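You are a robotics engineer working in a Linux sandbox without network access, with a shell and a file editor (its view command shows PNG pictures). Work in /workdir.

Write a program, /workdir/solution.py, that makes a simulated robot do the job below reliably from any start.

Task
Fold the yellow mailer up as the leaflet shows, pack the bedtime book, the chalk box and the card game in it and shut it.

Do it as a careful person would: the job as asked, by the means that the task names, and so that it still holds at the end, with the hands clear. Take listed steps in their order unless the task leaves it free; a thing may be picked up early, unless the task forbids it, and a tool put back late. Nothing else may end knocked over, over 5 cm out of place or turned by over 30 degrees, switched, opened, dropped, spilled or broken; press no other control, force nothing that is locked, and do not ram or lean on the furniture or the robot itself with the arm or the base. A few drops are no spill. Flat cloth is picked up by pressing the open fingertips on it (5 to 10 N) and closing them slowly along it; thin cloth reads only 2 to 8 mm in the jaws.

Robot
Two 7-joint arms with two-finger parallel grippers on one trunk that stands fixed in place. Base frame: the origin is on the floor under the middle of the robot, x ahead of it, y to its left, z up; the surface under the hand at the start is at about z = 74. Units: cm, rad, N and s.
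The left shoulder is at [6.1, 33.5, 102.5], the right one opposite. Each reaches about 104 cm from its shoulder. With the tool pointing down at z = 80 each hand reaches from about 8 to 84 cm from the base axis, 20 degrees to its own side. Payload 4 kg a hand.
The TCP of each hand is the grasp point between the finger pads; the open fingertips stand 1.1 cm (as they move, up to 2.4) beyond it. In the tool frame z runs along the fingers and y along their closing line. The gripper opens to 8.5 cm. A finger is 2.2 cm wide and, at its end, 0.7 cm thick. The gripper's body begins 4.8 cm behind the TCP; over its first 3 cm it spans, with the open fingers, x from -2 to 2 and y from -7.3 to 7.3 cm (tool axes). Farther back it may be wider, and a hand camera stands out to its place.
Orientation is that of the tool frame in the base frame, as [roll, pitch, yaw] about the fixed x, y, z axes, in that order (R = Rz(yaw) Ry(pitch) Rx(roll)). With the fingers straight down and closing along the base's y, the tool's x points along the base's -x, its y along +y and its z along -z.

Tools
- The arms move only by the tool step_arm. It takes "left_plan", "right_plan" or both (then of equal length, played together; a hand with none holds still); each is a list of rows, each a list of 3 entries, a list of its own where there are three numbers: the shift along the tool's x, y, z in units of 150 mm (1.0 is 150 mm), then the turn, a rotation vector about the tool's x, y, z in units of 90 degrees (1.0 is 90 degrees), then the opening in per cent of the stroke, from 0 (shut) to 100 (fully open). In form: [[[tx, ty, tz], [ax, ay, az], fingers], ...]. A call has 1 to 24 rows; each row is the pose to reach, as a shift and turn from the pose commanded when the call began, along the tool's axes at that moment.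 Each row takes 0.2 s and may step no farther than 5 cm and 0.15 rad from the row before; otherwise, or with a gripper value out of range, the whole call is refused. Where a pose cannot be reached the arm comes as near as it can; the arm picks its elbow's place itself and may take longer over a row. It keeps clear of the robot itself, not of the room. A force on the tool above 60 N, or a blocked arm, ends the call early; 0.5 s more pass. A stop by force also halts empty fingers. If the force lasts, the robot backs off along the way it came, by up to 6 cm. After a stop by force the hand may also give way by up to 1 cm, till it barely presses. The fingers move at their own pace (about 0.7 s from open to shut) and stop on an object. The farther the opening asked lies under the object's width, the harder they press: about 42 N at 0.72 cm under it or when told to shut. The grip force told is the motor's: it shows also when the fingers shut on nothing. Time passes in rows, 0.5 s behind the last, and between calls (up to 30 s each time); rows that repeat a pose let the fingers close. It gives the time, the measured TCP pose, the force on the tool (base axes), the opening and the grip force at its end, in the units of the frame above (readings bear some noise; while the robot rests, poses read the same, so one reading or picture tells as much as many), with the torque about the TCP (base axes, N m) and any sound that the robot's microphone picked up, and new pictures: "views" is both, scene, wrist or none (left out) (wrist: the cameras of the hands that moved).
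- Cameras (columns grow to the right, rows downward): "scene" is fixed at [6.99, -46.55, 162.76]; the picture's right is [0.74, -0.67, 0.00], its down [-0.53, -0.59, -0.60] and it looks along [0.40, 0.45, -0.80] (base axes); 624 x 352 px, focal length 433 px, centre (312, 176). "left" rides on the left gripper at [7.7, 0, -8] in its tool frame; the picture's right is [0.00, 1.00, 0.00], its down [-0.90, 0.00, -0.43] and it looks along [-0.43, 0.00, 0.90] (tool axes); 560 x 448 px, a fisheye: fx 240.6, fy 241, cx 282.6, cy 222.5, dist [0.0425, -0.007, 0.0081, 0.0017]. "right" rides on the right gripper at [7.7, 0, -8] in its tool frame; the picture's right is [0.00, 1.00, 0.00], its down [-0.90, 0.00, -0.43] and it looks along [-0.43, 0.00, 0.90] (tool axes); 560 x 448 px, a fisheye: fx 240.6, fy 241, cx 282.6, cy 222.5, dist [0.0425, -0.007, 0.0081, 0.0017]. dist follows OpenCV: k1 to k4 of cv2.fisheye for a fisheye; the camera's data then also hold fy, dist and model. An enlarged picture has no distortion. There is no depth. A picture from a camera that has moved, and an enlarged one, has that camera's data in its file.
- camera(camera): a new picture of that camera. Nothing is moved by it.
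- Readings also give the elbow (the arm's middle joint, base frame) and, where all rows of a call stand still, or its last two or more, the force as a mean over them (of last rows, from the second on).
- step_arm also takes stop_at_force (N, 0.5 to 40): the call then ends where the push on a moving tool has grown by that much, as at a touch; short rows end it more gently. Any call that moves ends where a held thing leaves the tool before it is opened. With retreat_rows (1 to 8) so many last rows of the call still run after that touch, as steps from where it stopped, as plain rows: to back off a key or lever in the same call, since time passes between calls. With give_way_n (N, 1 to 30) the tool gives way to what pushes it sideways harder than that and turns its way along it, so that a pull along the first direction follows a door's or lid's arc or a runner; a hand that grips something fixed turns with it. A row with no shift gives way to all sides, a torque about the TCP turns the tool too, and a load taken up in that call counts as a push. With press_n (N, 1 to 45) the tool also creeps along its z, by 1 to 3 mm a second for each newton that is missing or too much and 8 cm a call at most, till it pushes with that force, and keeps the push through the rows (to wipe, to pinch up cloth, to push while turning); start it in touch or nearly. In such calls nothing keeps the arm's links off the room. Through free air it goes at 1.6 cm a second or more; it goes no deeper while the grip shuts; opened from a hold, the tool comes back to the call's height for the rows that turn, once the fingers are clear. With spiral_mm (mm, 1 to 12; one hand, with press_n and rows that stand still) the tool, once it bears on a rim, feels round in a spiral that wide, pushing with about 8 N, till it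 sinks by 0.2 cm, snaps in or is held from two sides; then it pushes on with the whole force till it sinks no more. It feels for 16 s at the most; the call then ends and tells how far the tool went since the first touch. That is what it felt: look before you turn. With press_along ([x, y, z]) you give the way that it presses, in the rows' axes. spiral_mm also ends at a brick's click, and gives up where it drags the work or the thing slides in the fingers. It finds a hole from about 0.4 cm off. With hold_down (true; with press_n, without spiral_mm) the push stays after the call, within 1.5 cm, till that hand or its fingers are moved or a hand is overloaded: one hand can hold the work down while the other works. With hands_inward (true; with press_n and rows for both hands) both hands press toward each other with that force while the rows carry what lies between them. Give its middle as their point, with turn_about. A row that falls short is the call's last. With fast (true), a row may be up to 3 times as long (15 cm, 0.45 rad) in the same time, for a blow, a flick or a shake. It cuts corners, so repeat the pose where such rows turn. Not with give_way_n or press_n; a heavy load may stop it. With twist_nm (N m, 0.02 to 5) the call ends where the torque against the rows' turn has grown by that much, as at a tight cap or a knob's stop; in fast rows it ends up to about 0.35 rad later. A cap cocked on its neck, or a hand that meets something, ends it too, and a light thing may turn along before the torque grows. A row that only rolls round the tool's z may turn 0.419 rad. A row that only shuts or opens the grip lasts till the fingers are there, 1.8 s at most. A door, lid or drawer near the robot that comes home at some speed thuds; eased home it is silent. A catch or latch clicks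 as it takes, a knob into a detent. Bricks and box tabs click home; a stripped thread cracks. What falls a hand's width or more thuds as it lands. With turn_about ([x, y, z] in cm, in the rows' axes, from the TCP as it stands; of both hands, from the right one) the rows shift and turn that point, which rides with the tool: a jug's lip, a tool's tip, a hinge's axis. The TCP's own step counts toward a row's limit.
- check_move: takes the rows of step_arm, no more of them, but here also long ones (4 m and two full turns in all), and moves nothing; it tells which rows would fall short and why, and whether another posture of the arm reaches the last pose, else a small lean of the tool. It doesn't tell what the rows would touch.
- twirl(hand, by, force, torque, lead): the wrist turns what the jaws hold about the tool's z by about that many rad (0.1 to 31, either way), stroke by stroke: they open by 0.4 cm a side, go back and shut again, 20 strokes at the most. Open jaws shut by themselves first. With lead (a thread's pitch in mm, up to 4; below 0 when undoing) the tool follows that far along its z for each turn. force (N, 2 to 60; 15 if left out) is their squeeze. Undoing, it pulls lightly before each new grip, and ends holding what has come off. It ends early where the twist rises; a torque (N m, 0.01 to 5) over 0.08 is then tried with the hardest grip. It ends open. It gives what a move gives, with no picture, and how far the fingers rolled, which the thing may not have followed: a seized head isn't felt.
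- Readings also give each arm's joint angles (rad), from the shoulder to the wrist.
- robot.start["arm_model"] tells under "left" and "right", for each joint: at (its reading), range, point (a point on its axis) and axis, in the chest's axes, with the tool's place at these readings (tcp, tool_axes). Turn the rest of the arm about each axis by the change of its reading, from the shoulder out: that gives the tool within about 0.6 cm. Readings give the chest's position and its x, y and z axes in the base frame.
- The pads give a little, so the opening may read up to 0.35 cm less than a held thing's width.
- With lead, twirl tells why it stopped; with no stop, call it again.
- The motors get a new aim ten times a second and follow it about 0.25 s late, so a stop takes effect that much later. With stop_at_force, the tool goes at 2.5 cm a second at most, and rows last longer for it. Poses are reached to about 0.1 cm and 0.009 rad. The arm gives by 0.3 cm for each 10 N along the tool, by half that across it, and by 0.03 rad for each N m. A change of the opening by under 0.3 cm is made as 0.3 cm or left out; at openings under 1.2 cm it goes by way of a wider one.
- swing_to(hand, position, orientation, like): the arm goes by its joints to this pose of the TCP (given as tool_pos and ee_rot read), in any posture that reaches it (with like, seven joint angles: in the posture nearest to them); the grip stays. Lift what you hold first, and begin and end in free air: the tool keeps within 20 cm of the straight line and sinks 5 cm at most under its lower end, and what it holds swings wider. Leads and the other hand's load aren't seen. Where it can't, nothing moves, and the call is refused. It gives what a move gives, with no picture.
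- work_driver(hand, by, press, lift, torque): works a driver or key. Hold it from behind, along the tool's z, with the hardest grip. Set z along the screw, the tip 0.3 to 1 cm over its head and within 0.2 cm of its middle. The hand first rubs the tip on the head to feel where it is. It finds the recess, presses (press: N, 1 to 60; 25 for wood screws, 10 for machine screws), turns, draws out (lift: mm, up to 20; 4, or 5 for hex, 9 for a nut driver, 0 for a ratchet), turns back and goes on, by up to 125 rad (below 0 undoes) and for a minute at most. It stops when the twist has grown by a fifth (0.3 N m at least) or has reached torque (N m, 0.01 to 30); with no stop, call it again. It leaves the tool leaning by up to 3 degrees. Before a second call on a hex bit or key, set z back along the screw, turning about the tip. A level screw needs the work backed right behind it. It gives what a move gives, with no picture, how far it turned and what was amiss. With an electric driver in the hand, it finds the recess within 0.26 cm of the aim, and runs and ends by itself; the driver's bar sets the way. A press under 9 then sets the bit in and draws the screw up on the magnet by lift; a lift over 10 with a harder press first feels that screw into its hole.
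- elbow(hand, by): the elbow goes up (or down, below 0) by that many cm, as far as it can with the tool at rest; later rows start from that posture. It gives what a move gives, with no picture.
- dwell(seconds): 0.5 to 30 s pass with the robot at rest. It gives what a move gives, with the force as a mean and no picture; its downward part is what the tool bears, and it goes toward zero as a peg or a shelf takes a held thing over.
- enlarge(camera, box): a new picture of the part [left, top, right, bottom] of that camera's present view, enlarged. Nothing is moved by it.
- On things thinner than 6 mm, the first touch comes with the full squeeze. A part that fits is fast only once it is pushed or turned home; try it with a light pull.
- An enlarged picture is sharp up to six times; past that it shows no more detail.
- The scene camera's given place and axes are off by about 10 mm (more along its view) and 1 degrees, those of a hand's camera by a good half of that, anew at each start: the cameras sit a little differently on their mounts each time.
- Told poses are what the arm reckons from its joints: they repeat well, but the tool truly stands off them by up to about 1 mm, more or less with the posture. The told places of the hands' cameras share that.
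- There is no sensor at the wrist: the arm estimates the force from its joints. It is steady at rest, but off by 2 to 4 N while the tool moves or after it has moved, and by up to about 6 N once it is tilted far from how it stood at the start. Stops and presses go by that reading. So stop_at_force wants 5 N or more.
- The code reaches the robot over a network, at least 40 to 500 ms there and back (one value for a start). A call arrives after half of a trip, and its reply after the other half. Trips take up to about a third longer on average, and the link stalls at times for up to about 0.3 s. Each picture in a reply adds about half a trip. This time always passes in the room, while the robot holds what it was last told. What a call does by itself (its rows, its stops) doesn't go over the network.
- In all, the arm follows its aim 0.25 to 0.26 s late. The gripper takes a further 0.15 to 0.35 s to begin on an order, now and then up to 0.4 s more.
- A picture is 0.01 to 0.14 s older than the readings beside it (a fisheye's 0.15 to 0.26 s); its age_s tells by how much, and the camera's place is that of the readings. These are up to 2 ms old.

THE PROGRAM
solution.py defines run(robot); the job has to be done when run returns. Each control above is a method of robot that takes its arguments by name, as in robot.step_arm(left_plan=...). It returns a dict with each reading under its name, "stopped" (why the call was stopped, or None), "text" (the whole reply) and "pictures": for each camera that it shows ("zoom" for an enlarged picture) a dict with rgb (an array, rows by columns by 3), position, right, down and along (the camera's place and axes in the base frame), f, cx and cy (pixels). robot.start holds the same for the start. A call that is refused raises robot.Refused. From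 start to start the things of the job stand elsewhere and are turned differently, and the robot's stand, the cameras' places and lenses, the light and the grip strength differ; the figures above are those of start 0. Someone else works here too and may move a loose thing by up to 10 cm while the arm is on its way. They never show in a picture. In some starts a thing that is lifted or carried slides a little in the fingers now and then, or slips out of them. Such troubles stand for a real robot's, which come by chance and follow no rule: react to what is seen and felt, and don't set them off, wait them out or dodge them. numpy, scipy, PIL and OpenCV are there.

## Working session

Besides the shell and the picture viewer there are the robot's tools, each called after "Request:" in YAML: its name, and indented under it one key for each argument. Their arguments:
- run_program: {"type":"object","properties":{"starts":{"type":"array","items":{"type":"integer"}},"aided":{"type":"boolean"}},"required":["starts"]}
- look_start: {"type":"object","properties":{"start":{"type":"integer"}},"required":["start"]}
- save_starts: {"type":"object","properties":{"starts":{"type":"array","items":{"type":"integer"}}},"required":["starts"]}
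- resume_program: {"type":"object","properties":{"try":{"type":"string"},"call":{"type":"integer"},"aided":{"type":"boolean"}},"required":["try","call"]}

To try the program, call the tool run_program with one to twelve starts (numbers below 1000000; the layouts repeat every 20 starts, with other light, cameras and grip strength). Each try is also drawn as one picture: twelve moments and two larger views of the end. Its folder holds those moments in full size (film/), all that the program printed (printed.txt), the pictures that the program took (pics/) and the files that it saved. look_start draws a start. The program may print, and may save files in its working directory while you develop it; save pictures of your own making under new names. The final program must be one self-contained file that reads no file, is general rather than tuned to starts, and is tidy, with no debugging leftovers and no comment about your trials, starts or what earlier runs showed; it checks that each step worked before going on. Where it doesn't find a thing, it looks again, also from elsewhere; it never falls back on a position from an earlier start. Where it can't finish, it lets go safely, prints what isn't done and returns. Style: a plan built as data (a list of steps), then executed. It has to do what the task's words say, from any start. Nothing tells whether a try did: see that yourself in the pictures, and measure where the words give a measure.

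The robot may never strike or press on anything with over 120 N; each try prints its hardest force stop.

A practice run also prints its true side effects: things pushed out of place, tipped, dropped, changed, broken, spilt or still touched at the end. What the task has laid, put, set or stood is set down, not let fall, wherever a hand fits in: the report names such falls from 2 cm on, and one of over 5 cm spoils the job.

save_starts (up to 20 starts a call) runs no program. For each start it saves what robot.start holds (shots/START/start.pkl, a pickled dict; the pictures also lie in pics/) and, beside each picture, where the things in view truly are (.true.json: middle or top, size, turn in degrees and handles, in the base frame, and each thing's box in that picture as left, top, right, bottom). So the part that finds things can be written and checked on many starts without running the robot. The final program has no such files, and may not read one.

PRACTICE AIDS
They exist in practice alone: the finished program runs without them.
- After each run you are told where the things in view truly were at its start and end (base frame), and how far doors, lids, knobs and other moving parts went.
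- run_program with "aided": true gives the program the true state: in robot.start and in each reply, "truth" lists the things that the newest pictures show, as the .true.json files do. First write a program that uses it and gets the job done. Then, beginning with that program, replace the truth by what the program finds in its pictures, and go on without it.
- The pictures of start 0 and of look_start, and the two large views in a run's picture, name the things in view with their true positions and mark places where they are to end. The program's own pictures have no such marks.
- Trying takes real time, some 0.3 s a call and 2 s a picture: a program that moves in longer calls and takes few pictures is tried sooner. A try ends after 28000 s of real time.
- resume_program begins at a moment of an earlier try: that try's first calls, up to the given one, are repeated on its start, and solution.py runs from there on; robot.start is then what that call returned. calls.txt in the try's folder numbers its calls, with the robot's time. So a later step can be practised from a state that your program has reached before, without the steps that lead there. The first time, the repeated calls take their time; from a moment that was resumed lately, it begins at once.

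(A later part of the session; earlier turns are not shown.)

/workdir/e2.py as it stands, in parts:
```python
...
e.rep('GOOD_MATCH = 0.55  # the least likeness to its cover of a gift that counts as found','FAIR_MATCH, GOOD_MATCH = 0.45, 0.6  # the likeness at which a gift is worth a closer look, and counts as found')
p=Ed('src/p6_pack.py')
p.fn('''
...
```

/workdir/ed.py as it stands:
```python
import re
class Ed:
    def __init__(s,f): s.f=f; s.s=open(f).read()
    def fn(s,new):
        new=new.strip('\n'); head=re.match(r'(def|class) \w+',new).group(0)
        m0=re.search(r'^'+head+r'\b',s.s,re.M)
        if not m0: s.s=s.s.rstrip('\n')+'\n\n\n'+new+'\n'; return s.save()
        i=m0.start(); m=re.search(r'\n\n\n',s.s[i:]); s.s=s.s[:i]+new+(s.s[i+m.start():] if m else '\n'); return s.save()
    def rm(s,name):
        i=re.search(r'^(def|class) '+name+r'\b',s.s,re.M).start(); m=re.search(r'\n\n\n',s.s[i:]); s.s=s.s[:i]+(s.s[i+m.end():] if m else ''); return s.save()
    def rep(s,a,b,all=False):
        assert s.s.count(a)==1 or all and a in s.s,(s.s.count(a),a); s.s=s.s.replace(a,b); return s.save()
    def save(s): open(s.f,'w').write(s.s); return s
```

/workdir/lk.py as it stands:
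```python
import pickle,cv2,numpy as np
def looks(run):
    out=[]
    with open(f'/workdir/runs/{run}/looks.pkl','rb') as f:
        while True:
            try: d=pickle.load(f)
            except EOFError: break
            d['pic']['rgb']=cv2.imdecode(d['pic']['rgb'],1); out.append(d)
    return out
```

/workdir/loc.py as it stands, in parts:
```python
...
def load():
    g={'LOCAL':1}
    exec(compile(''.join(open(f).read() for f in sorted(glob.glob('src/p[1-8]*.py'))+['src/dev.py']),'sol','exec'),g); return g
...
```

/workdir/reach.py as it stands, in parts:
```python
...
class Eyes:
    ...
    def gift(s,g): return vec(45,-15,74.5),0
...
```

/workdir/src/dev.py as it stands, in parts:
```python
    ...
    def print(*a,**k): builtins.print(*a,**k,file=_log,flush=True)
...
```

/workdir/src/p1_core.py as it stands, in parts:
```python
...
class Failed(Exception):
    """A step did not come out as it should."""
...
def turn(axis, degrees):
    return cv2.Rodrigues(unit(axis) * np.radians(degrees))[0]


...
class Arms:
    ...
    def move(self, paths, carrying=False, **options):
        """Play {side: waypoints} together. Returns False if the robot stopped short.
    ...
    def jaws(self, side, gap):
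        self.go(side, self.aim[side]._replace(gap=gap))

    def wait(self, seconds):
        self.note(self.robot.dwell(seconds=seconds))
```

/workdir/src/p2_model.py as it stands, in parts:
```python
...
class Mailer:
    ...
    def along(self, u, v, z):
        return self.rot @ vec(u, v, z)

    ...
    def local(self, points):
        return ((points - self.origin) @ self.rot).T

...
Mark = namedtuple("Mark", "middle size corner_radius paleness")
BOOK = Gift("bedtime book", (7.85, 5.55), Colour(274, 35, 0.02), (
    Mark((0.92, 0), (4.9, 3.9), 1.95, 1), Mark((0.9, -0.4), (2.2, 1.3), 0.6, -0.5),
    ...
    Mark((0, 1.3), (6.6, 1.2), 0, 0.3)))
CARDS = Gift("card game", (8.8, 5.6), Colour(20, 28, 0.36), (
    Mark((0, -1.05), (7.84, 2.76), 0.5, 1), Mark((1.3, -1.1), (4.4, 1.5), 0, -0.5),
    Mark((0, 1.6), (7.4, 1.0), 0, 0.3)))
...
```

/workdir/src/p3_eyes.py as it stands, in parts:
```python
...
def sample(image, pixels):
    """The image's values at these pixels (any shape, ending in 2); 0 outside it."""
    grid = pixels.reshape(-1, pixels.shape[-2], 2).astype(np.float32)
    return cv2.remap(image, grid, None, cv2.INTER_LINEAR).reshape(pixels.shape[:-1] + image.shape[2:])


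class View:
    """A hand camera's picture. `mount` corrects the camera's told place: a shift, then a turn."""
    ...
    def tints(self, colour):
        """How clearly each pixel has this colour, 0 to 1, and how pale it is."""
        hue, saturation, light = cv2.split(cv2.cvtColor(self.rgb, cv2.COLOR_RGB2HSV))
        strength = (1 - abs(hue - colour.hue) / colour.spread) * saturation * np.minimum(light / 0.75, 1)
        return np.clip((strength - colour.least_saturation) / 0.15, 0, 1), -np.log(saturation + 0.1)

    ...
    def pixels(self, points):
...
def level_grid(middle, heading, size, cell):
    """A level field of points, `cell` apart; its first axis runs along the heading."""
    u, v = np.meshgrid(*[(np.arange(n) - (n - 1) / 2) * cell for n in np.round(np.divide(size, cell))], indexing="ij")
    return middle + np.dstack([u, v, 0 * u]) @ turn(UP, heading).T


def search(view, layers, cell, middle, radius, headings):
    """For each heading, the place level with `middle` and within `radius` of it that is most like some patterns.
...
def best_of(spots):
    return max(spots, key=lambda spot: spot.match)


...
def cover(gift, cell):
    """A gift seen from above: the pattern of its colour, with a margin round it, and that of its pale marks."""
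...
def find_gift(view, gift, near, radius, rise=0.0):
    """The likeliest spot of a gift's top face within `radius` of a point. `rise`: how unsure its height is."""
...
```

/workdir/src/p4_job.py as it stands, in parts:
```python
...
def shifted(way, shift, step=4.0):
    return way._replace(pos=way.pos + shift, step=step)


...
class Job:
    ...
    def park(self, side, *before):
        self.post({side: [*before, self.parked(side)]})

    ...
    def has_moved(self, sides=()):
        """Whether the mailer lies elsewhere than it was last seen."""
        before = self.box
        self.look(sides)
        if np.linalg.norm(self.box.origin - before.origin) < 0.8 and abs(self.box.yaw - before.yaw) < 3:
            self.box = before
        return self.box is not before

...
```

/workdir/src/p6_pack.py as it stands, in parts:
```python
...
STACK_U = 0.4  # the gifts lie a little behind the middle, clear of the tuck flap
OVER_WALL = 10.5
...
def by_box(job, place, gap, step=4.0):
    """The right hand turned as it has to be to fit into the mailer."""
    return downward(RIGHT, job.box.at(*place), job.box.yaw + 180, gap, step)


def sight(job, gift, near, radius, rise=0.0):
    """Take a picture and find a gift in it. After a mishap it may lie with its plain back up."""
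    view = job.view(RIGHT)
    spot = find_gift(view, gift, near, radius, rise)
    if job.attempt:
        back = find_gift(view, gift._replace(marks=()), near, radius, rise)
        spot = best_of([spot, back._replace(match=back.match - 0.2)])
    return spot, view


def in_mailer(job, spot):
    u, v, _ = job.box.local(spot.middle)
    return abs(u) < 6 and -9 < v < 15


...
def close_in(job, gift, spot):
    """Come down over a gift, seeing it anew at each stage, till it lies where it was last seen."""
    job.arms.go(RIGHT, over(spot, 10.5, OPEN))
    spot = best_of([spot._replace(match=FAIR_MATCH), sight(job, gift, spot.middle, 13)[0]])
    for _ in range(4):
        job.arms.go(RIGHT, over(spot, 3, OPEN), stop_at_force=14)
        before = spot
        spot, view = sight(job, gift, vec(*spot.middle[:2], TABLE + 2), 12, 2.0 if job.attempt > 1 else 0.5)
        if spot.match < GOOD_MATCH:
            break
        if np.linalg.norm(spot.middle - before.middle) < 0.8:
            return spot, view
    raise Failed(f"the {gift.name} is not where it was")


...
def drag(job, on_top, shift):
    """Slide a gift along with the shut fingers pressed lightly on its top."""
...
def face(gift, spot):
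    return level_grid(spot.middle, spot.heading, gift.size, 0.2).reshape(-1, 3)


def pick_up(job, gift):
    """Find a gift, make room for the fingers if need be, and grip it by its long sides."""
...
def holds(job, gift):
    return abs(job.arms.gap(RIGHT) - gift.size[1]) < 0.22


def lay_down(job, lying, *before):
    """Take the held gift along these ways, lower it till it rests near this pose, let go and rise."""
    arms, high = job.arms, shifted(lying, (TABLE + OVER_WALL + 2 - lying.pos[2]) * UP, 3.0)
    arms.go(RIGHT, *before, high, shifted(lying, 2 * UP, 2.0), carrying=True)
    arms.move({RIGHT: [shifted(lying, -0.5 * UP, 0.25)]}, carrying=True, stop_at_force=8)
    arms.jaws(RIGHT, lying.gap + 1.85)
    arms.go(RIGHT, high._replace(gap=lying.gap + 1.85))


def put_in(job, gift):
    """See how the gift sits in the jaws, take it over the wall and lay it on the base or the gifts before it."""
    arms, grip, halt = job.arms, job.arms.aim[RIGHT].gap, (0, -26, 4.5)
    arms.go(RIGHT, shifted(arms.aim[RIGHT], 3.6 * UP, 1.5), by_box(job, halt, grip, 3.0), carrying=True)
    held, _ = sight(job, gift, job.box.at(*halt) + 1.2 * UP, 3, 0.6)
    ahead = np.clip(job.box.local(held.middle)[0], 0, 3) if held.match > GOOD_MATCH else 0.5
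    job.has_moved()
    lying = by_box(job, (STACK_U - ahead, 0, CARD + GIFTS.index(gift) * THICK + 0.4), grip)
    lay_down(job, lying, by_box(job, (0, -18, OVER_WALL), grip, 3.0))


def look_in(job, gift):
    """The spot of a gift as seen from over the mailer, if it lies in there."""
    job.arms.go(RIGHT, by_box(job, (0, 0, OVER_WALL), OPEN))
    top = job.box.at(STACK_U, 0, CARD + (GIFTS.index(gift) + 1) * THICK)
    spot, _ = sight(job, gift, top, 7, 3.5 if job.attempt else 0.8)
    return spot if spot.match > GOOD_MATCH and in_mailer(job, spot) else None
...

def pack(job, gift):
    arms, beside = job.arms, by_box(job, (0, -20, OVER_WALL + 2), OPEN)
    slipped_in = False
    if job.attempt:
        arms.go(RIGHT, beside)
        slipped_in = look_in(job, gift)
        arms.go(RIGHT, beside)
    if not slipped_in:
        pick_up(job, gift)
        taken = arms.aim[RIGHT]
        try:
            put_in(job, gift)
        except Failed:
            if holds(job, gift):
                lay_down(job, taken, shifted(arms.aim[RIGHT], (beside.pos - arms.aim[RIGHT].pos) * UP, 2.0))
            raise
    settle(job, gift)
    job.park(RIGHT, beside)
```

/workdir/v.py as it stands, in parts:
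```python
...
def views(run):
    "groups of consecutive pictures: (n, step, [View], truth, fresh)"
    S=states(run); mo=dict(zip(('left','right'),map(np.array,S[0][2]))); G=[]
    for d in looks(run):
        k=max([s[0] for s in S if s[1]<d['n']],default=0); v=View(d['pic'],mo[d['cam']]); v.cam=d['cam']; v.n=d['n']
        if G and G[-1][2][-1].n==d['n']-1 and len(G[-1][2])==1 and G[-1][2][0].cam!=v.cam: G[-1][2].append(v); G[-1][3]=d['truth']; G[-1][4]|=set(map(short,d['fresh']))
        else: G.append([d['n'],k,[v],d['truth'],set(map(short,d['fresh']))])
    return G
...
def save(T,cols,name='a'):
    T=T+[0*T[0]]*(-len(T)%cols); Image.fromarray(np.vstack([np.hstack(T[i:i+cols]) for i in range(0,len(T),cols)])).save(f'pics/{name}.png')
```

```bash
cd /workdir && cat > e1.py <<'E'
from ed import Ed
e=Ed('src/p6_pack.py')
e.rep('''def sight(job''','''def beside(job):
    return by_box(job, (0, -20, OVER_WALL + 2), OPEN)


def sight(job''')
e.fn('''
def look_in(job, gift, *before):
    """Go along these ways and look into the mailer. Returns the gift's spot, if it lies in there."""
    job.arms.go(RIGHT, *before, by_box(job, (0, 0, OVER_WALL), OPEN))
    top = job.box.at(STACK_U, 0, CARD + (GIFTS.index(gift) + 1) * THICK)
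    spot, _ = sight(job, gift, top, 7, 3.5 if job.attempt else 0.8)
    job.park(RIGHT, beside(job))
    return spot if spot.match > GOOD_MATCH and in_mailer(job, spot) else None
''')
e.rm('settle')
e.fn('''
def pack(job, gift):
    spot = job.attempt and look_in(job, gift, beside(job))
    if not spot:
        pick_up(job, gift)
        put_in(job, gift)
        spot = look_in(job, gift)
    if not spot:
        raise Failed(f"the {gift.name} is not to be seen in the mailer")
    u, v, _ = job.box.local(face(gift, spot))
    if u.min() < -5.3 or abs(v).max() > 8.3:  # in the way of the tuck flap or a wing
        shift = job.box.along(max(-4.5 - u.min(), 0), -np.sign(v.mean()) * max(abs(v).max() - 7.5, 0), 0)
        job.arms.go(RIGHT, beside(job))
        drag(job, by_box(job, np.clip(job.box.local(spot.middle), (-1, -5, 0), (0, 5, 7)), 0), shift)
        job.park(RIGHT, beside(job))
''')
e.fn('''
def put_in(job, gift):
    """See how the gift sits in the jaws, take it over the wall and lay it on the base or the gifts before it."""
    arms, taken, halt = job.arms, job.arms.aim[RIGHT], (0, -26, 4.5)
    try:
        arms.go(RIGHT, shifted(taken, 3.6 * UP, 1.5), by_box(job, halt, taken.gap, 3.0), carrying=True)
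        held, _ = sight(job, gift, job.box.at(*halt) + 1.2 * UP, 3, 0.6)
        ahead = np.clip(job.box.local(held.middle)[0], 0, 3) if held.match > GOOD_MATCH else 0.5
        job.has_moved()
        lying = by_box(job, (STACK_U - ahead, 0, CARD + GIFTS.index(gift) * THICK + 0.4), taken.gap)
        lay_down(job, lying, by_box(job, (0, -18, OVER_WALL), taken.gap, 3.0))
    except Failed:
        if holds(job, gift):
            lay_down(job, taken, raised(arms.aim[RIGHT]))
        raise
''')
e.fn('''
def lay_down(job, lying, before):
    """Take the held gift by that way, lower it till it rests near this pose, let go and rise."""
    arms = job.arms
    arms.go(RIGHT, before, raised(lying), shifted(lying, 2 * UP, 2.0), carrying=True)
    arms.move({RIGHT: [shifted(lying, -0.5 * UP, 0.25)]}, carrying=True, stop_at_force=8)
    arms.jaws(RIGHT, lying.gap + 1.85)
    arms.go(RIGHT, raised(arms.aim[RIGHT]))
''')
e.rep('''def lay_down(''','''def raised(way):
    return shifted(way, (TABLE + OVER_WALL + 2 - way.pos[2]) * UP, 3.0)


def lay_down(''')
E
python3 e1.py
cat > x_drop.py <<'E'
DROPS={'bedtime book':[-5.9],'chalk box':[-11.2],'card game':[-11.5]}
_put=put_in
def put_in(job,gift):
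    if not DROPS.get(gift.name): return _put(job,gift)
    v=DROPS[gift.name].pop(0); arms,grip=job.arms,job.arms.aim[RIGHT].gap
    arms.go(RIGHT, shifted(arms.aim[RIGHT], 3.6 * UP, 1.5), by_box(job,(0,-26,4.5),grip,3.0),by_box(job,(0,-18,OVER_WALL),grip,3.0),by_box(job,(0,v,OVER_WALL),grip,3.0))
    arms.jaws(RIGHT,grip+1); arms.wait(1); arms.jaws(RIGHT,grip)
    raise Failed('DROP at %s'%v)
TRIES=3
E
./rs 043_start3 12 14 x_drop.py
```

```text
 152
```

Request:
resume_program:
  try: "043_start3"
  call: 152
  aided: true

```text
start 3: the program ran to its end; ended at 471 s after 50 calls; force stops 0; side effects: none; picture: runs/046_start3/film.png
truly, at the start (base frame, cm): yellow mailer middle [44.0, 18.5, 74.1], turned -79.0 degrees; bedtime book middle [42.8, -20.6, 75.3], turned 27.0 degrees; yellow mailer inside top [44.4, 18.6, 74.3], turned -79.0 degrees; chalk box middle [50.6, -16.6, 75.3], turned -63.0 degrees; card game middle [58.5, -12.6, 75.3], turned -63.0 degrees; gift tray middle [50.6, -16.6, 74.5], turned -63.0 degrees; yellow mailer back wall middle [53.7, 20.4, 74.1], turned to -0.0 degrees (shut 90.0, open 0.0); yellow mailer left back ear middle [51.2, 32.4, 74.1], turned to 0.0 degrees (shut 90.0, open 0.0); yellow mailer left outer wall middle [41.5, 31.8, 74.1], turned to 0.0 degrees (shut 90.0, open 0.0); yellow mailer left wall top middle [40.8, 35.7, 74.1], turned to 0.0 degrees (shut 90.0, open 0.0); yellow mailer right inner wall middle [48.0, -2.5, 74.1], turned to 0.0 degrees (shut 90.0, open 0.0); yellow mailer lid middle [63.1, 22.2, 74.1], turned to 0.0 degrees (shut 90.0, open 0.0); yellow mailer left lid wing middle [61.0, 33.4, 74.1], turned to 0.0 degrees (shut 90.0, open 0.0); yellow mailer front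 wall middle [34.4, 16.7, 74.1], turned to 0.0 degrees (shut 90.0, open 0.0); yellow mailer left front ear middle [32.2, 28.7, 74.1], turned to -0.0 degrees (shut 90.0, open 0.0); yellow mailer left inner wall middle [40.0, 39.5, 74.1], turned to 0.0 degrees (shut 90.0, open 0.0)
truly, at the end (base frame, cm): yellow mailer middle [47.5, 20.6, 74.1], turned -90.0 degrees; bedtime book middle [48.0, 14.6, 75.1], turned 90.0 degrees; yellow mailer inside top [47.9, 20.6, 74.3], turned -90.0 degrees; chalk box middle [50.6, -16.6, 75.3], turned -63.0 degrees; card game middle [58.5, -12.6, 75.3], turned -63.0 degrees; yellow mailer left lid wing middle [53.8, 32.0, 87.5], turned to 0.0 degrees (shut 90.0, open 0.0); yellow mailer left wall top middle [47.5, 30.1, 81.4], turned to 93.0 degrees (shut 90.0, open 0.0); yellow mailer tuck flap middle [53.8, 20.6, 96.7], turned to -0.0 degrees (shut 90.0, open 0.0); yellow mailer left outer wall middle [47.5, 30.5, 77.8], turned to 89.6 degrees (shut 90.0, open 0.0); yellow mailer left inner wall middle [47.5, 29.7, 77.8], turned to 86.4 degrees (shut 90.0, open 0.0); yellow mailer left back ear middle [50.9, 30.1, 77.7], turned to 89.6 degrees (shut 90.0, open 0.0); yellow mailer lid middle [53.8, 20.6, 87.4], turned to 0.4 degrees (shut 90.0, open 0.0); gift tray middle [50.6, -16.6, 74.5], turned -63.0 degrees; yellow mailer front wall middle [41.4, 20.6, 77.8], turned to 90.0 degrees (shut 90.0, open 0.0); yellow mailer back wall middle [53.7, 20.6, 77.8], turned to 89.4 degrees (shut 90.0, open 0.0); yellow mailer right lid wing middle [54.3, 9.2, 87.5], turned to -11.3 degrees (shut 90.0, open 0.0)
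truly, parts that move: yellow mailer back wall turns from 90 (shut) to 0 (open) degrees: -0 at the start, -0 to 89.4 on the way, 89.4 at the end; yellow mailer left back ear turns from 90 (shut) to 0 (open) degrees: 0 at the start, 0 to 89.6 on the way, 89.6 at the end; yellow mailer left outer wall turns from 90 (shut) to 0 (open) degrees: 0 at the start, 0 to 89.6 on the way, 89.6 at the end; yellow mailer left wall top turns from 90 (shut) to 0 (open) degrees: 0 at the start, 0 to 93 on the way, 93 at the end; yellow mailer right inner wall turns from 90 (shut) to 0 (open) degrees: 0 at the start, 0 to 98.9 on the way, 98.9 at the end; yellow mailer lid turns from 90 (shut) to 0 (open) degrees: 0 at the start, 0 to 0.4 on the way, 0.4 at the end; yellow mailer left lid wing turns from 90 (shut) to 0 (open) degrees: 0 at the start, 0 to 0 on the way, 0 at the end; yellow mailer front wall turns from 90 (shut) to 0 (open) degrees: 0 at the start, 0 to 90.1 on the way, 90 at the end
```

```bash
cd /workdir && grep -v "SYNC\|clear_hands\|recover\|put_in:4\|pick_up:1[67]\|seek:4\|close_in:2" runs/046_start3/log.txt | cut -c1-170 | head -170
```

```text
LOOK1 (47.5 20.5 0.1) q0.93 err [0.0, -0.11] 0.1 
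STEP 12 pack the bedtime book
[154] let_go:1 t369 R[ 1 -1  2] g3.5 e131 (47.5 20.6 0.0 0 t0) f=90 rfe=89 rt=80 ri=98 ro=89 b=89 lfe=89 li=86 lt=93 rw=-11 bedt[42.8, -20.6, 75.3] y27 t0 chal[50.6, -16.
[155] let_go:2 t372 R[1 0 2] g8.5 e141 (47.5 20.6 0.0 0 t0) lo=89  
LOOK2 (47.5 20.5 0.0) q0.97 err [-0.03, -0.06] 0.0 
GIFT bedt 0.81 [ 42.7 -20.6  76. ] 118 err [-0.1 -0.  -0.1]
GIFT bedt 0.90 [ 42.7 -20.5  76. ] 117 err [-0.1  0.1 -0.1]
[162] close_in:5 t383 R[2 0 3] g8.5 e137 (47.5 20.6 0.0 0 t0)   
GIFT bedt 0.90 [ 42.7 -20.6  75.9] 117 err [-0.1  0.  -0.2]
GIFT chal 0.69 [ 50.6 -16.4  75.9] 298 err [-0.   0.2 -0.2]
GIFT card 0.35 [ 36.6 -20.5  75.9] 298 err [-21.9  -7.9  -0.2]
[166] pick_up:18 t390 R[3 0 2] g5.6 e135 (47.5 20.6 0.0 0 t0)   
[167] put_in:3 t395 R[ 3 -1 -2] g5.6 e127 (47.5 20.6 0.0 0 t0)  bedt[48.0, 14.6, 85.2] y90 t0  
pack the bedtime book: DROP at -5.9
LOOK2 (47.5 20.5 0.1) q0.97 err [-0.03, -0.08] 0.1 
[176] look_in:2 t412 R[ 4 -1  0] g8.5 e122 (47.5 20.6 0.0 0 t0)   
GIFT bedt 0.54 [48.  14.6 75.6] 179 err [-0.   0.  -0.3]
GIFT bedt 0.26 [48.7 14.  72.4] 181 err [ 0.7 -0.6 -3.5]
[178] look_in:5 t417 R[ 3 -1  3] g8.5 e141 (47.5 20.6 0.0 0 t0)   
GIFT bedt 0.31 [46.  14.5 76. ] 13 err [-2.  -0.1  0.1]
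GIFT bedt 0.14 [46.8 15.  76. ] 11 err [-1.2  0.4  0.1]
GIFT bedt 0.32 [ 58.7 -15.4  76. ] 58 err [ 10.7 -30.    0.1]
GIFT bedt 0.21 [101.  -20.4  76. ] 85 err [ 53.  -35.    0.1]
GIFT bedt 0.33 [ 51.1 -19.8  76. ] 109 err [  3.1 -34.4   0.1]
GIFT bedt 0.13 [ 85.  -45.7  76. ] 190 err [ 37.  -60.3   0.1]
GIFT bedt 0.33 [ 58.6 -15.3  76. ] 63 err [ 10.6 -29.9   0.1]
GIFT bedt 0.26 [ 82.2 -48.8  76. ] 324 err [ 34.2 -63.4   0.1]
pack the bedtime book: the bedtime book is not to be seen on the table
LOOK2 (47.4 20.5 0.0) q0.97 err [-0.06, -0.07] 0.0 
[191] look_in:2 t445 R[ 3 -1  1] g8.5 e122 (47.5 20.6 0.0 0 t0)   
GIFT bedt 0.53 [47.9 14.7 75.7] 178 err [-0.1  0.1 -0.2]
GIFT bedt 0.24 [48.5 15.1 72.5] -4 err [ 0.5  0.5 -3.4]
[193] look_in:5 t451 R[ 2 -1  2] g8.5 e141 (47.5 20.6 0.0 0 t0)   
GIFT bedt 0.33 [ 84.9 -45.8  76. ] 333 err [ 36.9 -60.4   0.1]
GIFT bedt 0.25 [ 83.8 -50.   76. ] 149 err [ 35.8 -64.6   0.1]
GIFT bedt 0.32 [45.9 14.5 76. ] 12 err [-2.1 -0.1  0.1]
GIFT bedt 0.14 [46.1 16.8 76. ] 328 err [-1.9  2.2  0.1]
GIFT bedt 0.32 [ 58.6 -15.3  76. ] 58 err [ 10.6 -29.9   0.1]
GIFT bedt 0.20 [100.8 -18.7  76. ] 346 err [ 52.8 -33.3   0.1]
GIFT bedt 0.33 [ 50.9 -19.9  76. ] 108 err [  2.9 -34.5   0.1]
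GIFT bedt 0.13 [ 73.6 -48.2  76. ] 348 err [ 25.6 -62.8   0.1]
pack the bedtime book: the bedtime book is not to be seen on the table
Not done
```

```bash
cd /workdir && cat > w3.py <<'E'
from v import *
T=[]
for a in sys.argv[1:]:
    run,ns,g=a.split(':'); ns=list(map(int,ns.split(','))); g=GIFTS[int(g)]
    for n,k,V,t,f in views(run):
        for v in V:
            if v.n in ns:
                c,p=v.tints(g.colour)
                T+=[x[100:330,110:450] for x in (v.picture['rgb'],np.uint8(np.dstack([c*255]*3)),np.uint8(np.dstack([np.clip(p*100+30,0,255)]*3)))]
save(T,3)
E
python3 w3.py 046_start3:177:0 044_start3:226:1 044_start3:226:2
```

```text
(no output)
```

View /workdir/pics/a.png

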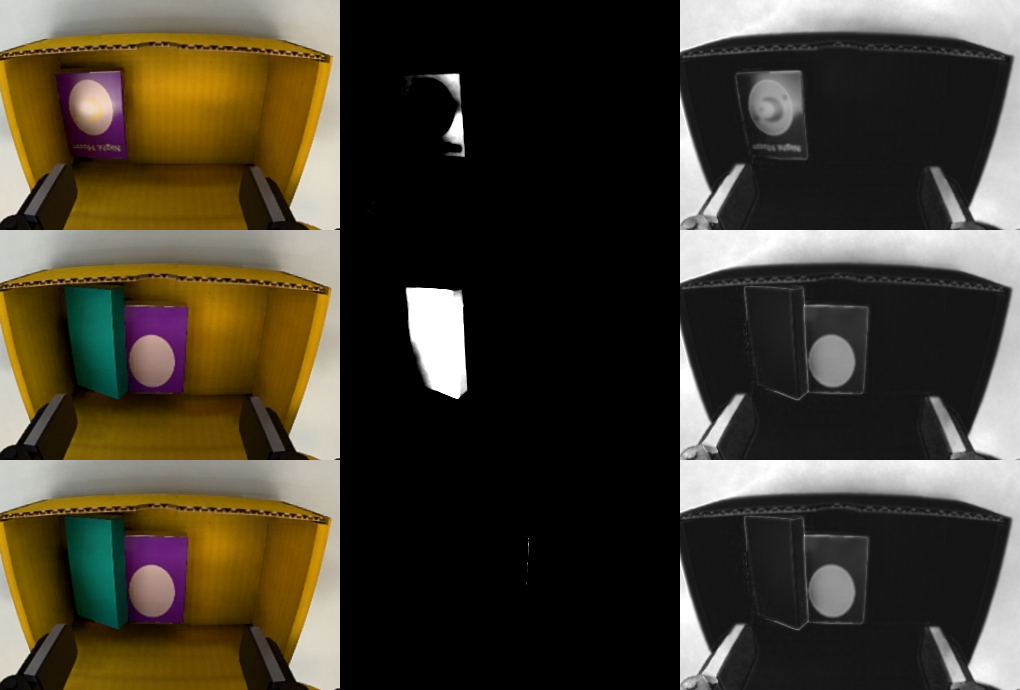

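```bash
cd /workdir && nproc && python3 gd.py 046 044 && cat > g4.py <<'E'
"fine match at the true place for colour variants (fast)"
from v import *
D=[d for d in pickle.load(open('gifts.pkl','rb')) if not d[0].startswith(('shot','044'))]; G={g.name:g for g in GIFTS}
from multiprocessing import Pool
name=GIFTS[int(sys.argv[1])].name; VAR=eval(sys.argv[2])
def tints(self,colour,L):
    hue, saturation, light = cv2.split(cv2.cvtColor(self.rgb, cv2.COLOR_RGB2HSV))
    strength = (1 - abs(hue - colour.hue) / colour.spread) * saturation * np.minimum(light / L, 1)
    return np.clip((strength - colour.least_saturation) / 0.15, 0, 1), -np.log(saturation + 0.1)
def f(d):
    tag,p,m,name,x=d; g=G[name]; v=View(p,m); c=vec(*x['centre'])+.8*UP; h=p['position'][2]-c[2]
    k=0 if h>27 else 1 if h>18 else 2; o=[]
    for *col,L in VAR:
        lay=list(zip(tints(v,Colour(*col),L),cover(g,.1)))
        o.append(best_of(search(v,lay,.1,c,.6,[x['yaw']+90*(g is BOOK)])).match)
    return k,tag,o
R=Pool(2).map(f,[d for d in D if d[3]==name])
for k in(0,1,2):
    M=np.array([r[2] for r in R if r[0]==k])
    for i,var in enumerate(VAR): print(k,len(M),var,np.percentile(M[:,i],(0,5,15,50,100)))
for r in R:
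    if r[2][0]<.64: print(r[0],r[1],np.array(r[2]))
E
python3 g4.py 0 "[(274,35,.02,.75),(288,50,.02,.75),(292,58,.02,.75),(292,58,.02,.5)]"; python3 g4.py 2 "[(20,28,.36,.75),(20,28,.36,.6),(20,28,.31,.75),(17,28,.33,.75),(17,25,.28,.75)]"; python3 g4.py 1 "[(175,35,.03,.75),(170,45,.03,.75)]"
```

```text
2
413
0 33 (274, 35, 0.02, 0.75) [0.   0.   0.   0.81 0.88]
0 33 (288, 50, 0.02, 0.75) [0.   0.   0.   0.81 0.87]
0 33 (292, 58, 0.02, 0.75) [0.   0.   0.   0.81 0.87]
0 33 (292, 58, 0.02, 0.5) [0.   0.   0.   0.8  0.87]
1 42 (274, 35, 0.02, 0.75) [0.78 0.82 0.83 0.86 0.91]
1 42 (288, 50, 0.02, 0.75) [0.82 0.84 0.86 0.88 0.9 ]
1 42 (292, 58, 0.02, 0.75) [0.83 0.84 0.86 0.88 0.9 ]
1 42 (292, 58, 0.02, 0.5) [0.83 0.84 0.86 0.88 0.9 ]
2 45 (274, 35, 0.02, 0.75) [0.11 0.59 0.86 0.88 0.91]
2 45 (288, 50, 0.02, 0.75) [0.1  0.74 0.84 0.87 0.9 ]
2 45 (292, 58, 0.02, 0.75) [0.1  0.77 0.84 0.87 0.9 ]
2 45 (292, 58, 0.02, 0.5) [0.1  0.78 0.83 0.86 0.9 ]
0 032_7:17 [0.61 0.65 0.66 0.66]
0 032_17:17 [0.04 0.05 0.05 0.05]
2 043_start8:173 [0.11 0.1  0.1  0.1 ]
2 046_start3:177 [0.54 0.71 0.74 0.77]
0 046_start3:180 [0.27 0.36 0.37 0.38]
0 046_start3:182 [0. 0. 0. 0.]
0 046_start3:184 [0. 0. 0. 0.]
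0 046_start3:186 [0. 0. 0. 0.]
2 046_start3:192 [0.53 0.72 0.75 0.77]
0 046_start3:195 [0. 0. 0. 0.]
0 046_start3:197 [0.27 0.36 0.38 0.39]
0 046_start3:199 [0. 0. 0. 0.]
0 046_start3:201 [0. 0. 0. 0.]
0 26 (20, 28, 0.36, 0.75) [0.37 0.4  0.59 0.72 0.8 ]
0 26 (20, 28, 0.36, 0.6) [0.36 0.4  0.59 0.72 0.8 ]
0 26 (20, 28, 0.31, 0.75) [0.34 0.38 0.6  0.72 0.8 ]
0 26 (17, 28, 0.33, 0.75) [0.39 0.41 0.58 0.71 0.8 ]
0 26 (17, 25, 0.28, 0.75) [0.4  0.46 0.61 0.74 0.82]
1 24 (20, 28, 0.36, 0.75) [0.53 0.62 0.65 0.77 0.85]
1 24 (20, 28, 0.36, 0.6) [0.53 0.62 0.65 0.76 0.83]
1 24 (20, 28, 0.31, 0.75) [0.58 0.61 0.64 0.74 0.83]
1 24 (17, 28, 0.33, 0.75) [0.51 0.61 0.66 0.76 0.83]
1 24 (17, 25, 0.28, 0.75) [0.55 0.64 0.7  0.78 0.84]
2 61 (20, 28, 0.36, 0.75) [0.12 0.67 0.72 0.82 0.87]
2 61 (20, 28, 0.36, 0.6) [0.12 0.67 0.76 0.81 0.87]
2 61 (20, 28, 0.31, 0.75) [0.15 0.7  0.76 0.81 0.87]
2 61 (17, 28, 0.33, 0.75) [0.11 0.6  0.68 0.79 0.85]
2 61 (17, 25, 0.28, 0.75) [0.13 0.6  0.69 0.8  0.86]
1 032_7:27 [0.62 0.61 0.6  0.6  0.63]
0 032_12:17 [0.37 0.36 0.34 0.4  0.44]
0 041_start11:278 [0.61 0.61 0.61 0.59 0.62]
0 041_start11:291 [0.57 0.57 0.57 0.55 0.59]
0 042_start16:214 [0.39 0.39 0.37 0.39 0.4 ]
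0 042_start19:200 [0.6  0.6  0.61 0.6  0.63]
1 042_start19:202 [0.64 0.63 0.64 0.66 0.7 ]
0 043_start19:202 [0.63 0.63 0.64 0.63 0.67]
1 043_start19:204 [0.64 0.63 0.64 0.66 0.7 ]
0 043_start3:202 [0.42 0.42 0.39 0.46 0.49]
2 043_start6:219 [0.56 0.56 0.57 0.54 0.56]
2 043_start8:237 [0.12 0.12 0.15 0.11 0.13]
1 043_start8:245 [0.53 0.53 0.58 0.51 0.55]
0 23 (175, 35, 0.03, 0.75) [0.4  0.58 0.71 0.75 0.8 ]
0 23 (170, 45, 0.03, 0.75) [0.41 0.59 0.72 0.75 0.8 ]
1 21 (175, 35, 0.03, 0.75) [0.55 0.68 0.78 0.81 0.83]
1 21 (170, 45, 0.03, 0.75) [0.56 0.68 0.78 0.81 0.84]
2 55 (175, 35, 0.03, 0.75) [0.67 0.69 0.7  0.75 0.82]
2 55 (170, 45, 0.03, 0.75) [0.68 0.69 0.71 0.76 0.82]
0 032_4:17 [0.63 0.65]
0 042_start17:193 [0.4  0.41]
1 043_start1:182 [0.55 0.56]
0 043_start6:180 [0.57 0.58]
```

```bash
cd /workdir && sed -i 's/x\[100:330,110:450\]/x[60:290,110:450]/' w3.py && python3 w3.py 041_start11:291:2 043_start19:204:2 043_start8:245:2 043_start3:202:2
```

```text
(no output)
```

View /workdir/pics/a.png

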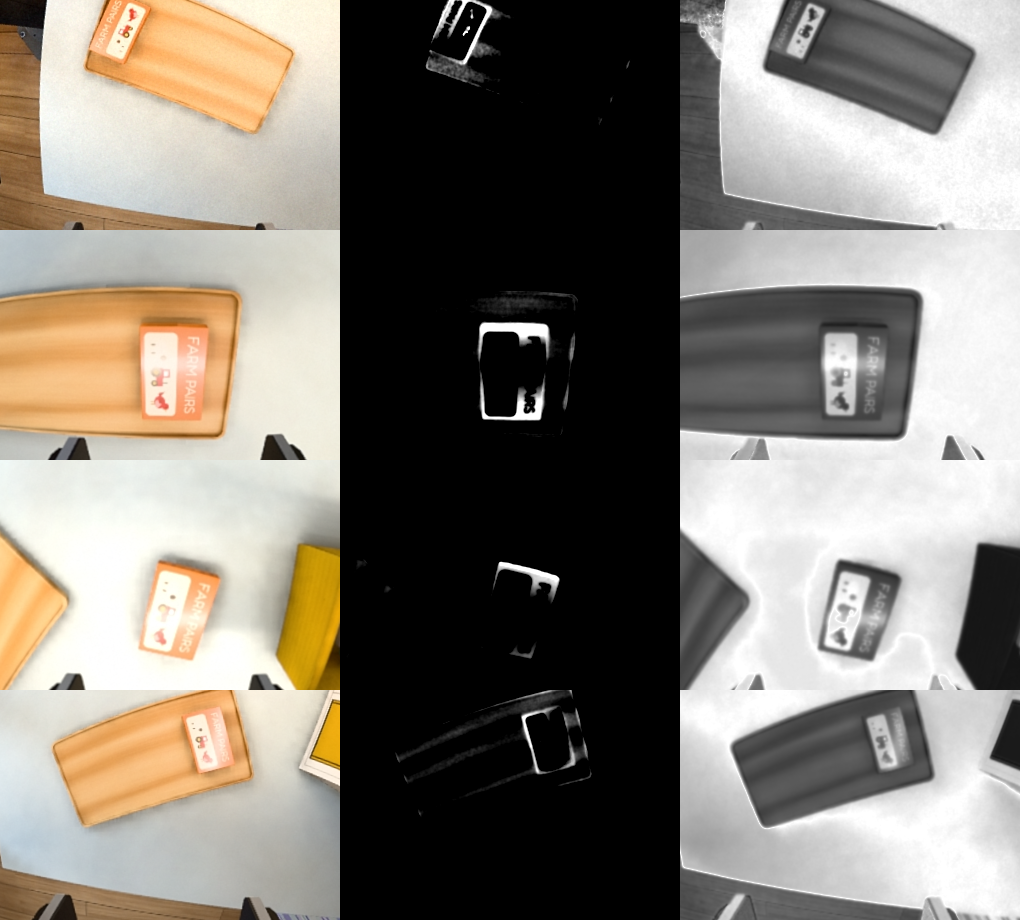

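```bash
cd /workdir && cat > g5.py <<'E'
"fine match at the true place for colour variants (fast)"
from v import *
D=[d for d in pickle.load(open('gifts.pkl','rb')) if not d[0].startswith(('shot','044')) and d[0] not in('043_start8:237','043_start8:173','032_17:17')]; G={g.name:g for g in GIFTS}
from multiprocessing import Pool
name=GIFTS[int(sys.argv[1])].name; VAR=[None]+eval(sys.argv[2])
def tints(self,h0,sp,k,s0,ds,L):
    hue, saturation, light = cv2.split(cv2.cvtColor(self.rgb, cv2.COLOR_RGB2HSV))
    return np.clip(k*(1 - abs((hue - h0+180)%360-180) / sp),0,1) * np.clip((saturation * np.minimum(light / L, 1)-s0)/ds,0,1), -np.log(saturation + 0.1)
def f(d):
    tag,p,m,name,x=d; g=G[name]; v=View(p,m); c=vec(*x['centre'])+.8*UP; h=p['position'][2]-c[2]
    k=0 if h>27 else 1 if h>18 else 2; o=[]
    for var in VAR:
        lay=list(zip(tints(v,*var) if var else v.tints(g.colour),cover(g,.1)))
        o.append(best_of(search(v,lay,.1,c,.6,[x['yaw']+90*(g is BOOK)])).match)
    hsv=cv2.cvtColor(v.rgb, cv2.COLOR_RGB2HSV); R=turn(UP,x['yaw'])
    return k,tag,o,[np.median(sample(hsv,v.pixels(level_grid(c+R@(0,y,z),x['yaw'],(8,.4),.2))),(0,1)) for y,z in((2.5,0),(-5,-1.6))]
R=Pool(2).map(f,[d for d in D if d[3]==name])
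for k in(0,1,2):
    M=np.array([r[2] for r in R if r[0]==k and r[2][0]>.3])
    for i,var in enumerate(VAR): print(k,len(M),var,np.percentile(M[:,i],(0,5,15,50,100)))
    if name[:4]=='card': print(np.percentile([r[3] for r in R if r[0]==k],(0,10,50,90,100),axis=0).transpose(1,2,0).reshape(6,5))
E
python3 g5.py 2 "[(10,24,2,.1,.15,.75),(10,20,2,.1,.15,.75),(10,24,2,.15,.3,.75),(10,20,2.5,.15,.3,.75),(5,30,2,.2,.3,.75)]"
```

```text
0 25 None [0.37 0.4  0.59 0.72 0.8 ]
0 25 (10, 24, 2, 0.1, 0.15, 0.75) [0.34 0.51 0.59 0.7  0.79]
0 25 (10, 20, 2, 0.1, 0.15, 0.75) [0.36 0.43 0.5  0.67 0.77]
0 25 (10, 24, 2, 0.15, 0.3, 0.75) [0.37 0.5  0.63 0.74 0.8 ]
0 25 (10, 20, 2.5, 0.15, 0.3, 0.75) [0.41 0.52 0.58 0.75 0.83]
0 25 (5, 30, 2, 0.2, 0.3, 0.75) [0.37 0.43 0.63 0.71 0.79]
[[19.65 21.56 25.19 27.6  34.94]
 [ 0.32  0.5   0.65  0.77  0.99]
 [ 0.73  1.    1.05  1.08  1.13]
 [28.6  29.2  30.54 32.63 60.05]
 [ 0.01  0.43  0.49  0.52  0.54]
 [ 0.86  0.94  1.04  1.08  1.12]]
1 24 None [0.53 0.62 0.65 0.77 0.85]
1 24 (10, 24, 2, 0.1, 0.15, 0.75) [0.55 0.57 0.63 0.73 0.8 ]
1 24 (10, 20, 2, 0.1, 0.15, 0.75) [0.41 0.45 0.51 0.69 0.79]
1 24 (10, 24, 2, 0.15, 0.3, 0.75) [0.57 0.61 0.67 0.73 0.82]
1 24 (10, 20, 2.5, 0.15, 0.3, 0.75) [0.43 0.53 0.6  0.74 0.82]
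1 24 (5, 30, 2, 0.2, 0.3, 0.75) [0.55 0.58 0.65 0.7  0.8 ]
[[ 17.76  19.38  24.66  28.5   29.8 ]
 [  0.4    0.43   0.67   0.84   0.94]
 [  0.99   1.03   1.06   1.1    1.14]
 [ 29.4   30.35  31.    32.87 236.29]
 [  0.01   0.45   0.51   0.57   0.59]
 [  0.75   0.88   1.     1.06   1.09]]
2 60 None [0.56 0.69 0.73 0.82 0.87]
2 60 (10, 24, 2, 0.1, 0.15, 0.75) [0.45 0.49 0.52 0.57 0.77]
2 60 (10, 20, 2, 0.1, 0.15, 0.75) [0.34 0.36 0.38 0.42 0.72]
2 60 (10, 24, 2, 0.15, 0.3, 0.75) [0.46 0.57 0.6  0.65 0.8 ]
2 60 (10, 20, 2.5, 0.15, 0.3, 0.75) [0.4  0.42 0.44 0.49 0.78]
2 60 (5, 30, 2, 0.2, 0.3, 0.75) [0.47 0.59 0.62 0.66 0.77]
[[ 23.24  27.39  30.03  30.85  32.25]
 [  0.6    0.77   0.97   1.     1.  ]
 [  0.59   0.63   0.93   1.05   1.16]
 [ 23.58  29.77  32.63  38.94 112.02]
 [  0.01   0.48   0.9    1.     1.  ]
 [  0.11   0.2    0.48   0.99   1.17]]
```

```bash
cd /workdir && sed -i 's/Colour(274, 35, 0.02)/Colour(292, 58, 0.02)/; s/Colour(20, 28, 0.36)/Colour(19, 26, 0.3)/' src/p2_model.py && python3 - <<'E'
import pickle
D=pickle.load(open('gifts.pkl','rb'))
D=[d for d in D if not d[0].startswith(('044','046')) and d[0] not in('043_start8:237','043_start8:173','032_17:17') or d[0] in('046_start3:177',)]
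pickle.dump(D,open('gifts.pkl','wb')); print(len(D))
E
time python3 g3.py
```

```text
373
0 bedt 43 match [0.61 0.77 0.84 0.88] false [0.32 0.35 0.38] err [-0.05 -0.04  0.  ] [0.12 0.12 0.  ] t0.8
0 chal 42 match [0.39 0.56 0.74 0.81] false [0.37 0.37 0.39] err [-0.02 -0.01  0.  ] [0.15 0.25 0.  ] t0.8
     shot1 0.53 [ 0.04 -0.3   0.  ] 1
     shot3 0.39 [0.65 0.22 0.  ] 20
     shot8 0.55 [0.02 0.64 0.  ] -0
     shot15 0.57 [0.08 1.17 0.  ] -18
     shot19 0.56 [-0.6 -0.   0. ] 0
     042_start17:193 0.49 [0.06 1.06 0.  ] -21
     043_start6:180 0.58 [-0.27 -0.18  0.  ] -2
0 card 45 match [0.48 0.58 0.72 0.82] false [0.47 0.53 0.58] err [-0.03 -0.21  0.01] [0.17 1.78 0.12] t0.9
     032_12:17 0.57 [-0.29  2.11  0.  ] -180
     shot6 0.57 [-0.46  2.49  0.  ] 180
     shot19 0.58 [-0.61  0.03  0.  ] 1
     041_start11:291 0.59 [-0.15 -0.09  0.  ] 0
     042_start16:214 0.48 [ 0.49 -8.36  0.  ] -90
     043_start3:202 0.55 [-0.12  2.23  0.  ] 179
1 bedt 41 match [0.84 0.86 0.88 0.9 ] false [0.29 0.32 0.34] err [0.05 0.01 0.  ] [0.09 0.09 0.  ] t0.6
1 chal 21 match [0.55 0.69 0.82 0.84] false [0.37 0.37 0.38] err [-0.1   0.01  0.  ] [0.09 0.09 0.  ] t0.6
     043_start1:182 0.55 [0.08 0.01 0.  ] 0
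1 card 24 match [0.57 0.67 0.77 0.85] false [0.51 0.54 0.57] err [-0.08 -0.    0.  ] [0.07 0.11 0.  ] t0.6
     043_start8:245 0.57 [-0.22 -0.04  0.  ] 0
2 bedt 42 match [0.75 0.86 0.88 0.9 ] false [0.28 0.32 0.32] err [-0.01 -0.   -0.11] [0.13 0.09 0.08] t0.6
2 chal 55 match [0.68 0.71 0.76 0.84] false [0.37 0.39 0.39] err [-0.06 -0.   -0.07] [0.11 0.07 0.13] t0.6
2 card 60 match [0.63 0.75 0.83 0.88] false [0.38 0.6  0.67] err [-0.12  0.01  0.05] [0.16 0.15 0.19] t0.6
     043_start6:219 0.63 [-0.85  0.97  0.88] -5
     043_start6:234 0.75 [-0.53 -0.01  0.57] -1
real	4m35.786s
user	8m51.184s
sys	0m2.343s
```

```bash
cd /workdir && sed -i 's/Colour(19, 26, 0.3)/Colour(20, 28, 0.36)/' src/p2_model.py && cat > e1.py <<'E'
from ed import Ed
e=Ed('src/p6_pack.py')
e.rep('''        if spot.match < GOOD_MATCH:
            break
        if np.linalg.norm(spot.middle - before.middle) < 0.8:''','''        if spot.match < FAIR_MATCH:
            break
        if np.linalg.norm(spot.middle - before.middle) < 0.8 and max(spot.match, before.match) > GOOD_MATCH:''')
e.rep('''spot.match > GOOD_MATCH and in_mailer(job, spot)''','''spot.match > FAIR_MATCH and in_mailer(job, spot)''')
E
python3 e1.py; cat > g6.py <<'E'
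"false matches of both faces in the (gift-free) mailer, and of the plain back on the table"
from v import *
from multiprocessing import Pool
D=[d for d in pickle.load(open('gifts.pkl','rb')) if d[0].startswith(('042','043'))]
def f(d):
    tag,p,m,name,x=d; v=View(p,m); c=vec(*x['centre'])+.8*UP; h=p['position'][2]-c[2]; g=CARDS; b=g._replace(marks=())
    if c[1]>12 and c[2]<81 and name!=g.name: return 'box',find_gift(v,g,vec(c[0],c[1],79.1),7,3.5).match,find_gift(v,b,vec(c[0],c[1],79.1),7,3.5).match
    if c[1]<0 and name==g.name and h>18: return 'tab',find_gift(v,g,vec(55,-22,76),32).match,find_gift(v,b,vec(55,-22,76),32).match
R=[r for r in Pool(2).map(f,D) if r]
for k in('box','tab'): print(k,np.percentile([r[1:] for r in R if r[0]==k],(0,50,90,100),axis=0).T)
E
python3 g6.py; ./rs 043_start3 12 14 x_drop.py
```

```text
box [[0.29 0.36 0.38 0.4 ]
 [0.   0.03 0.07 0.08]]
tab [[0.45 0.75 0.82 0.84]
 [0.17 0.37 0.45 0.54]]
 152
```

Request:
resume_program:
  try: "043_start3"
  call: 152
  aided: true

```text
start 3: the program ran to its end; ended at 638 s after 125 calls; force stops 0; side effects: none; picture: runs/047_start3/film.png
truly, at the start (base frame, cm): yellow mailer middle [44.0, 18.5, 74.1], turned -79.0 degrees; bedtime book middle [42.8, -20.6, 75.3], turned 27.0 degrees; yellow mailer inside top [44.4, 18.6, 74.3], turned -79.0 degrees; chalk box middle [50.6, -16.6, 75.3], turned -63.0 degrees; card game middle [58.5, -12.6, 75.3], turned -63.0 degrees; gift tray middle [50.6, -16.6, 74.5], turned -63.0 degrees; yellow mailer back wall middle [53.7, 20.4, 74.1], turned to -0.0 degrees (shut 90.0, open 0.0); yellow mailer left back ear middle [51.2, 32.4, 74.1], turned to 0.0 degrees (shut 90.0, open 0.0); yellow mailer left outer wall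 middle [41.5, 31.8, 74.1], turned to 0.0 degrees (shut 90.0, open 0.0); yellow mailer left wall top middle [40.8, 35.7, 74.1], turned to 0.0 degrees (shut 90.0, open 0.0); yellow mailer right inner wall middle [48.0, -2.5, 74.1], turned to 0.0 degrees (shut 90.0, open 0.0); yellow mailer lid middle [63.1, 22.2, 74.1], turned to 0.0 degrees (shut 90.0, open 0.0); yellow mailer left lid wing middle [61.0, 33.4, 74.1], turned to 0.0 degrees (shut 90.0, open 0.0); yellow mailer front wall middle [34.4, 16.7, 74.1], turned to 0.0 degrees (shut 90.0, open 0.0); yellow mailer left front ear middle [32.2, 28.7, 74.1], turned to -0.0 degrees (shut 90.0, open 0.0); yellow mailer left inner wall middle [40.0, 39.5, 74.1], turned to 0.0 degrees (shut 90.0, open 0.0)
truly, at the end (base frame, cm): yellow mailer middle [47.5, 20.8, 74.1], turned -90.0 degrees; bedtime book middle [47.9, 14.8, 75.1], turned 90.0 degrees; yellow mailer inside top [47.9, 20.8, 74.3], turned -90.0 degrees; chalk box middle [48.8, 20.8, 75.1], turned 0.0 degrees; card game middle [48.6, 20.7, 76.7], turned 0.0 degrees; yellow mailer left lid wing middle [53.8, 32.2, 87.5], turned to 0.0 degrees (shut 90.0, open 0.0); yellow mailer right lid wing middle [54.3, 9.4, 87.5], turned to -11.3 degrees (shut 90.0, open 0.0); yellow mailer right wall top middle [47.5, 11.2, 81.5], turned to 80.6 degrees (shut 90.0, open 0.0); yellow mailer left wall top middle [47.5, 30.3, 81.4], turned to 93.0 degrees (shut 90.0, open 0.0); yellow mailer tuck flap middle [53.8, 20.8, 96.7], turned to -0.0 degrees (shut 90.0, open 0.0); yellow mailer right outer wall middle [47.5, 10.9, 77.8], turned to 89.7 degrees (shut 90.0, open 0.0); yellow mailer left outer wall middle [47.5, 30.6, 77.8], turned to 89.6 degrees (shut 90.0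, open 0.0); yellow mailer right inner wall middle [47.5, 11.6, 78.0], turned to 98.8 degrees (shut 90.0, open 0.0); yellow mailer left inner wall middle [47.5, 29.9, 77.8], turned to 86.4 degrees (shut 90.0, open 0.0); yellow mailer lid middle [53.8, 20.8, 87.4], turned to 0.4 degrees (shut 90.0, open 0.0); gift tray middle [50.6, -16.6, 74.5], turned -63.0 degrees
truly, parts that move: yellow mailer back wall turns from 90 (shut) to 0 (open) degrees: -0 at the start, -0 to 89.4 on the way, 89.4 at the end; yellow mailer left back ear turns from 90 (shut) to 0 (open) degrees: 0 at the start, 0 to 89.5 on the way, 89.5 at the end; yellow mailer left outer wall turns from 90 (shut) to 0 (open) degrees: 0 at the start, 0 to 89.6 on the way, 89.6 at the end; yellow mailer left wall top turns from 90 (shut) to 0 (open) degrees: 0 at the start, 0 to 93 on the way, 93 at the end; yellow mailer right inner wall turns from 90 (shut) to 0 (open) degrees: 0 at the start, 0 to 98.9 on the way, 98.8 at the end; yellow mailer lid turns from 90 (shut) to 0 (open) degrees: 0 at the start, 0 to 0.4 on the way, 0.4 at the end; yellow mailer left lid wing turns from 90 (shut) to 0 (open) degrees: 0 at the start, 0 to 0 on the way, 0 at the end; yellow mailer front wall turns from 90 (shut) to 0 (open) degrees: 0 at the start, 0 to 90.1 on the way, 90 at the end
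```

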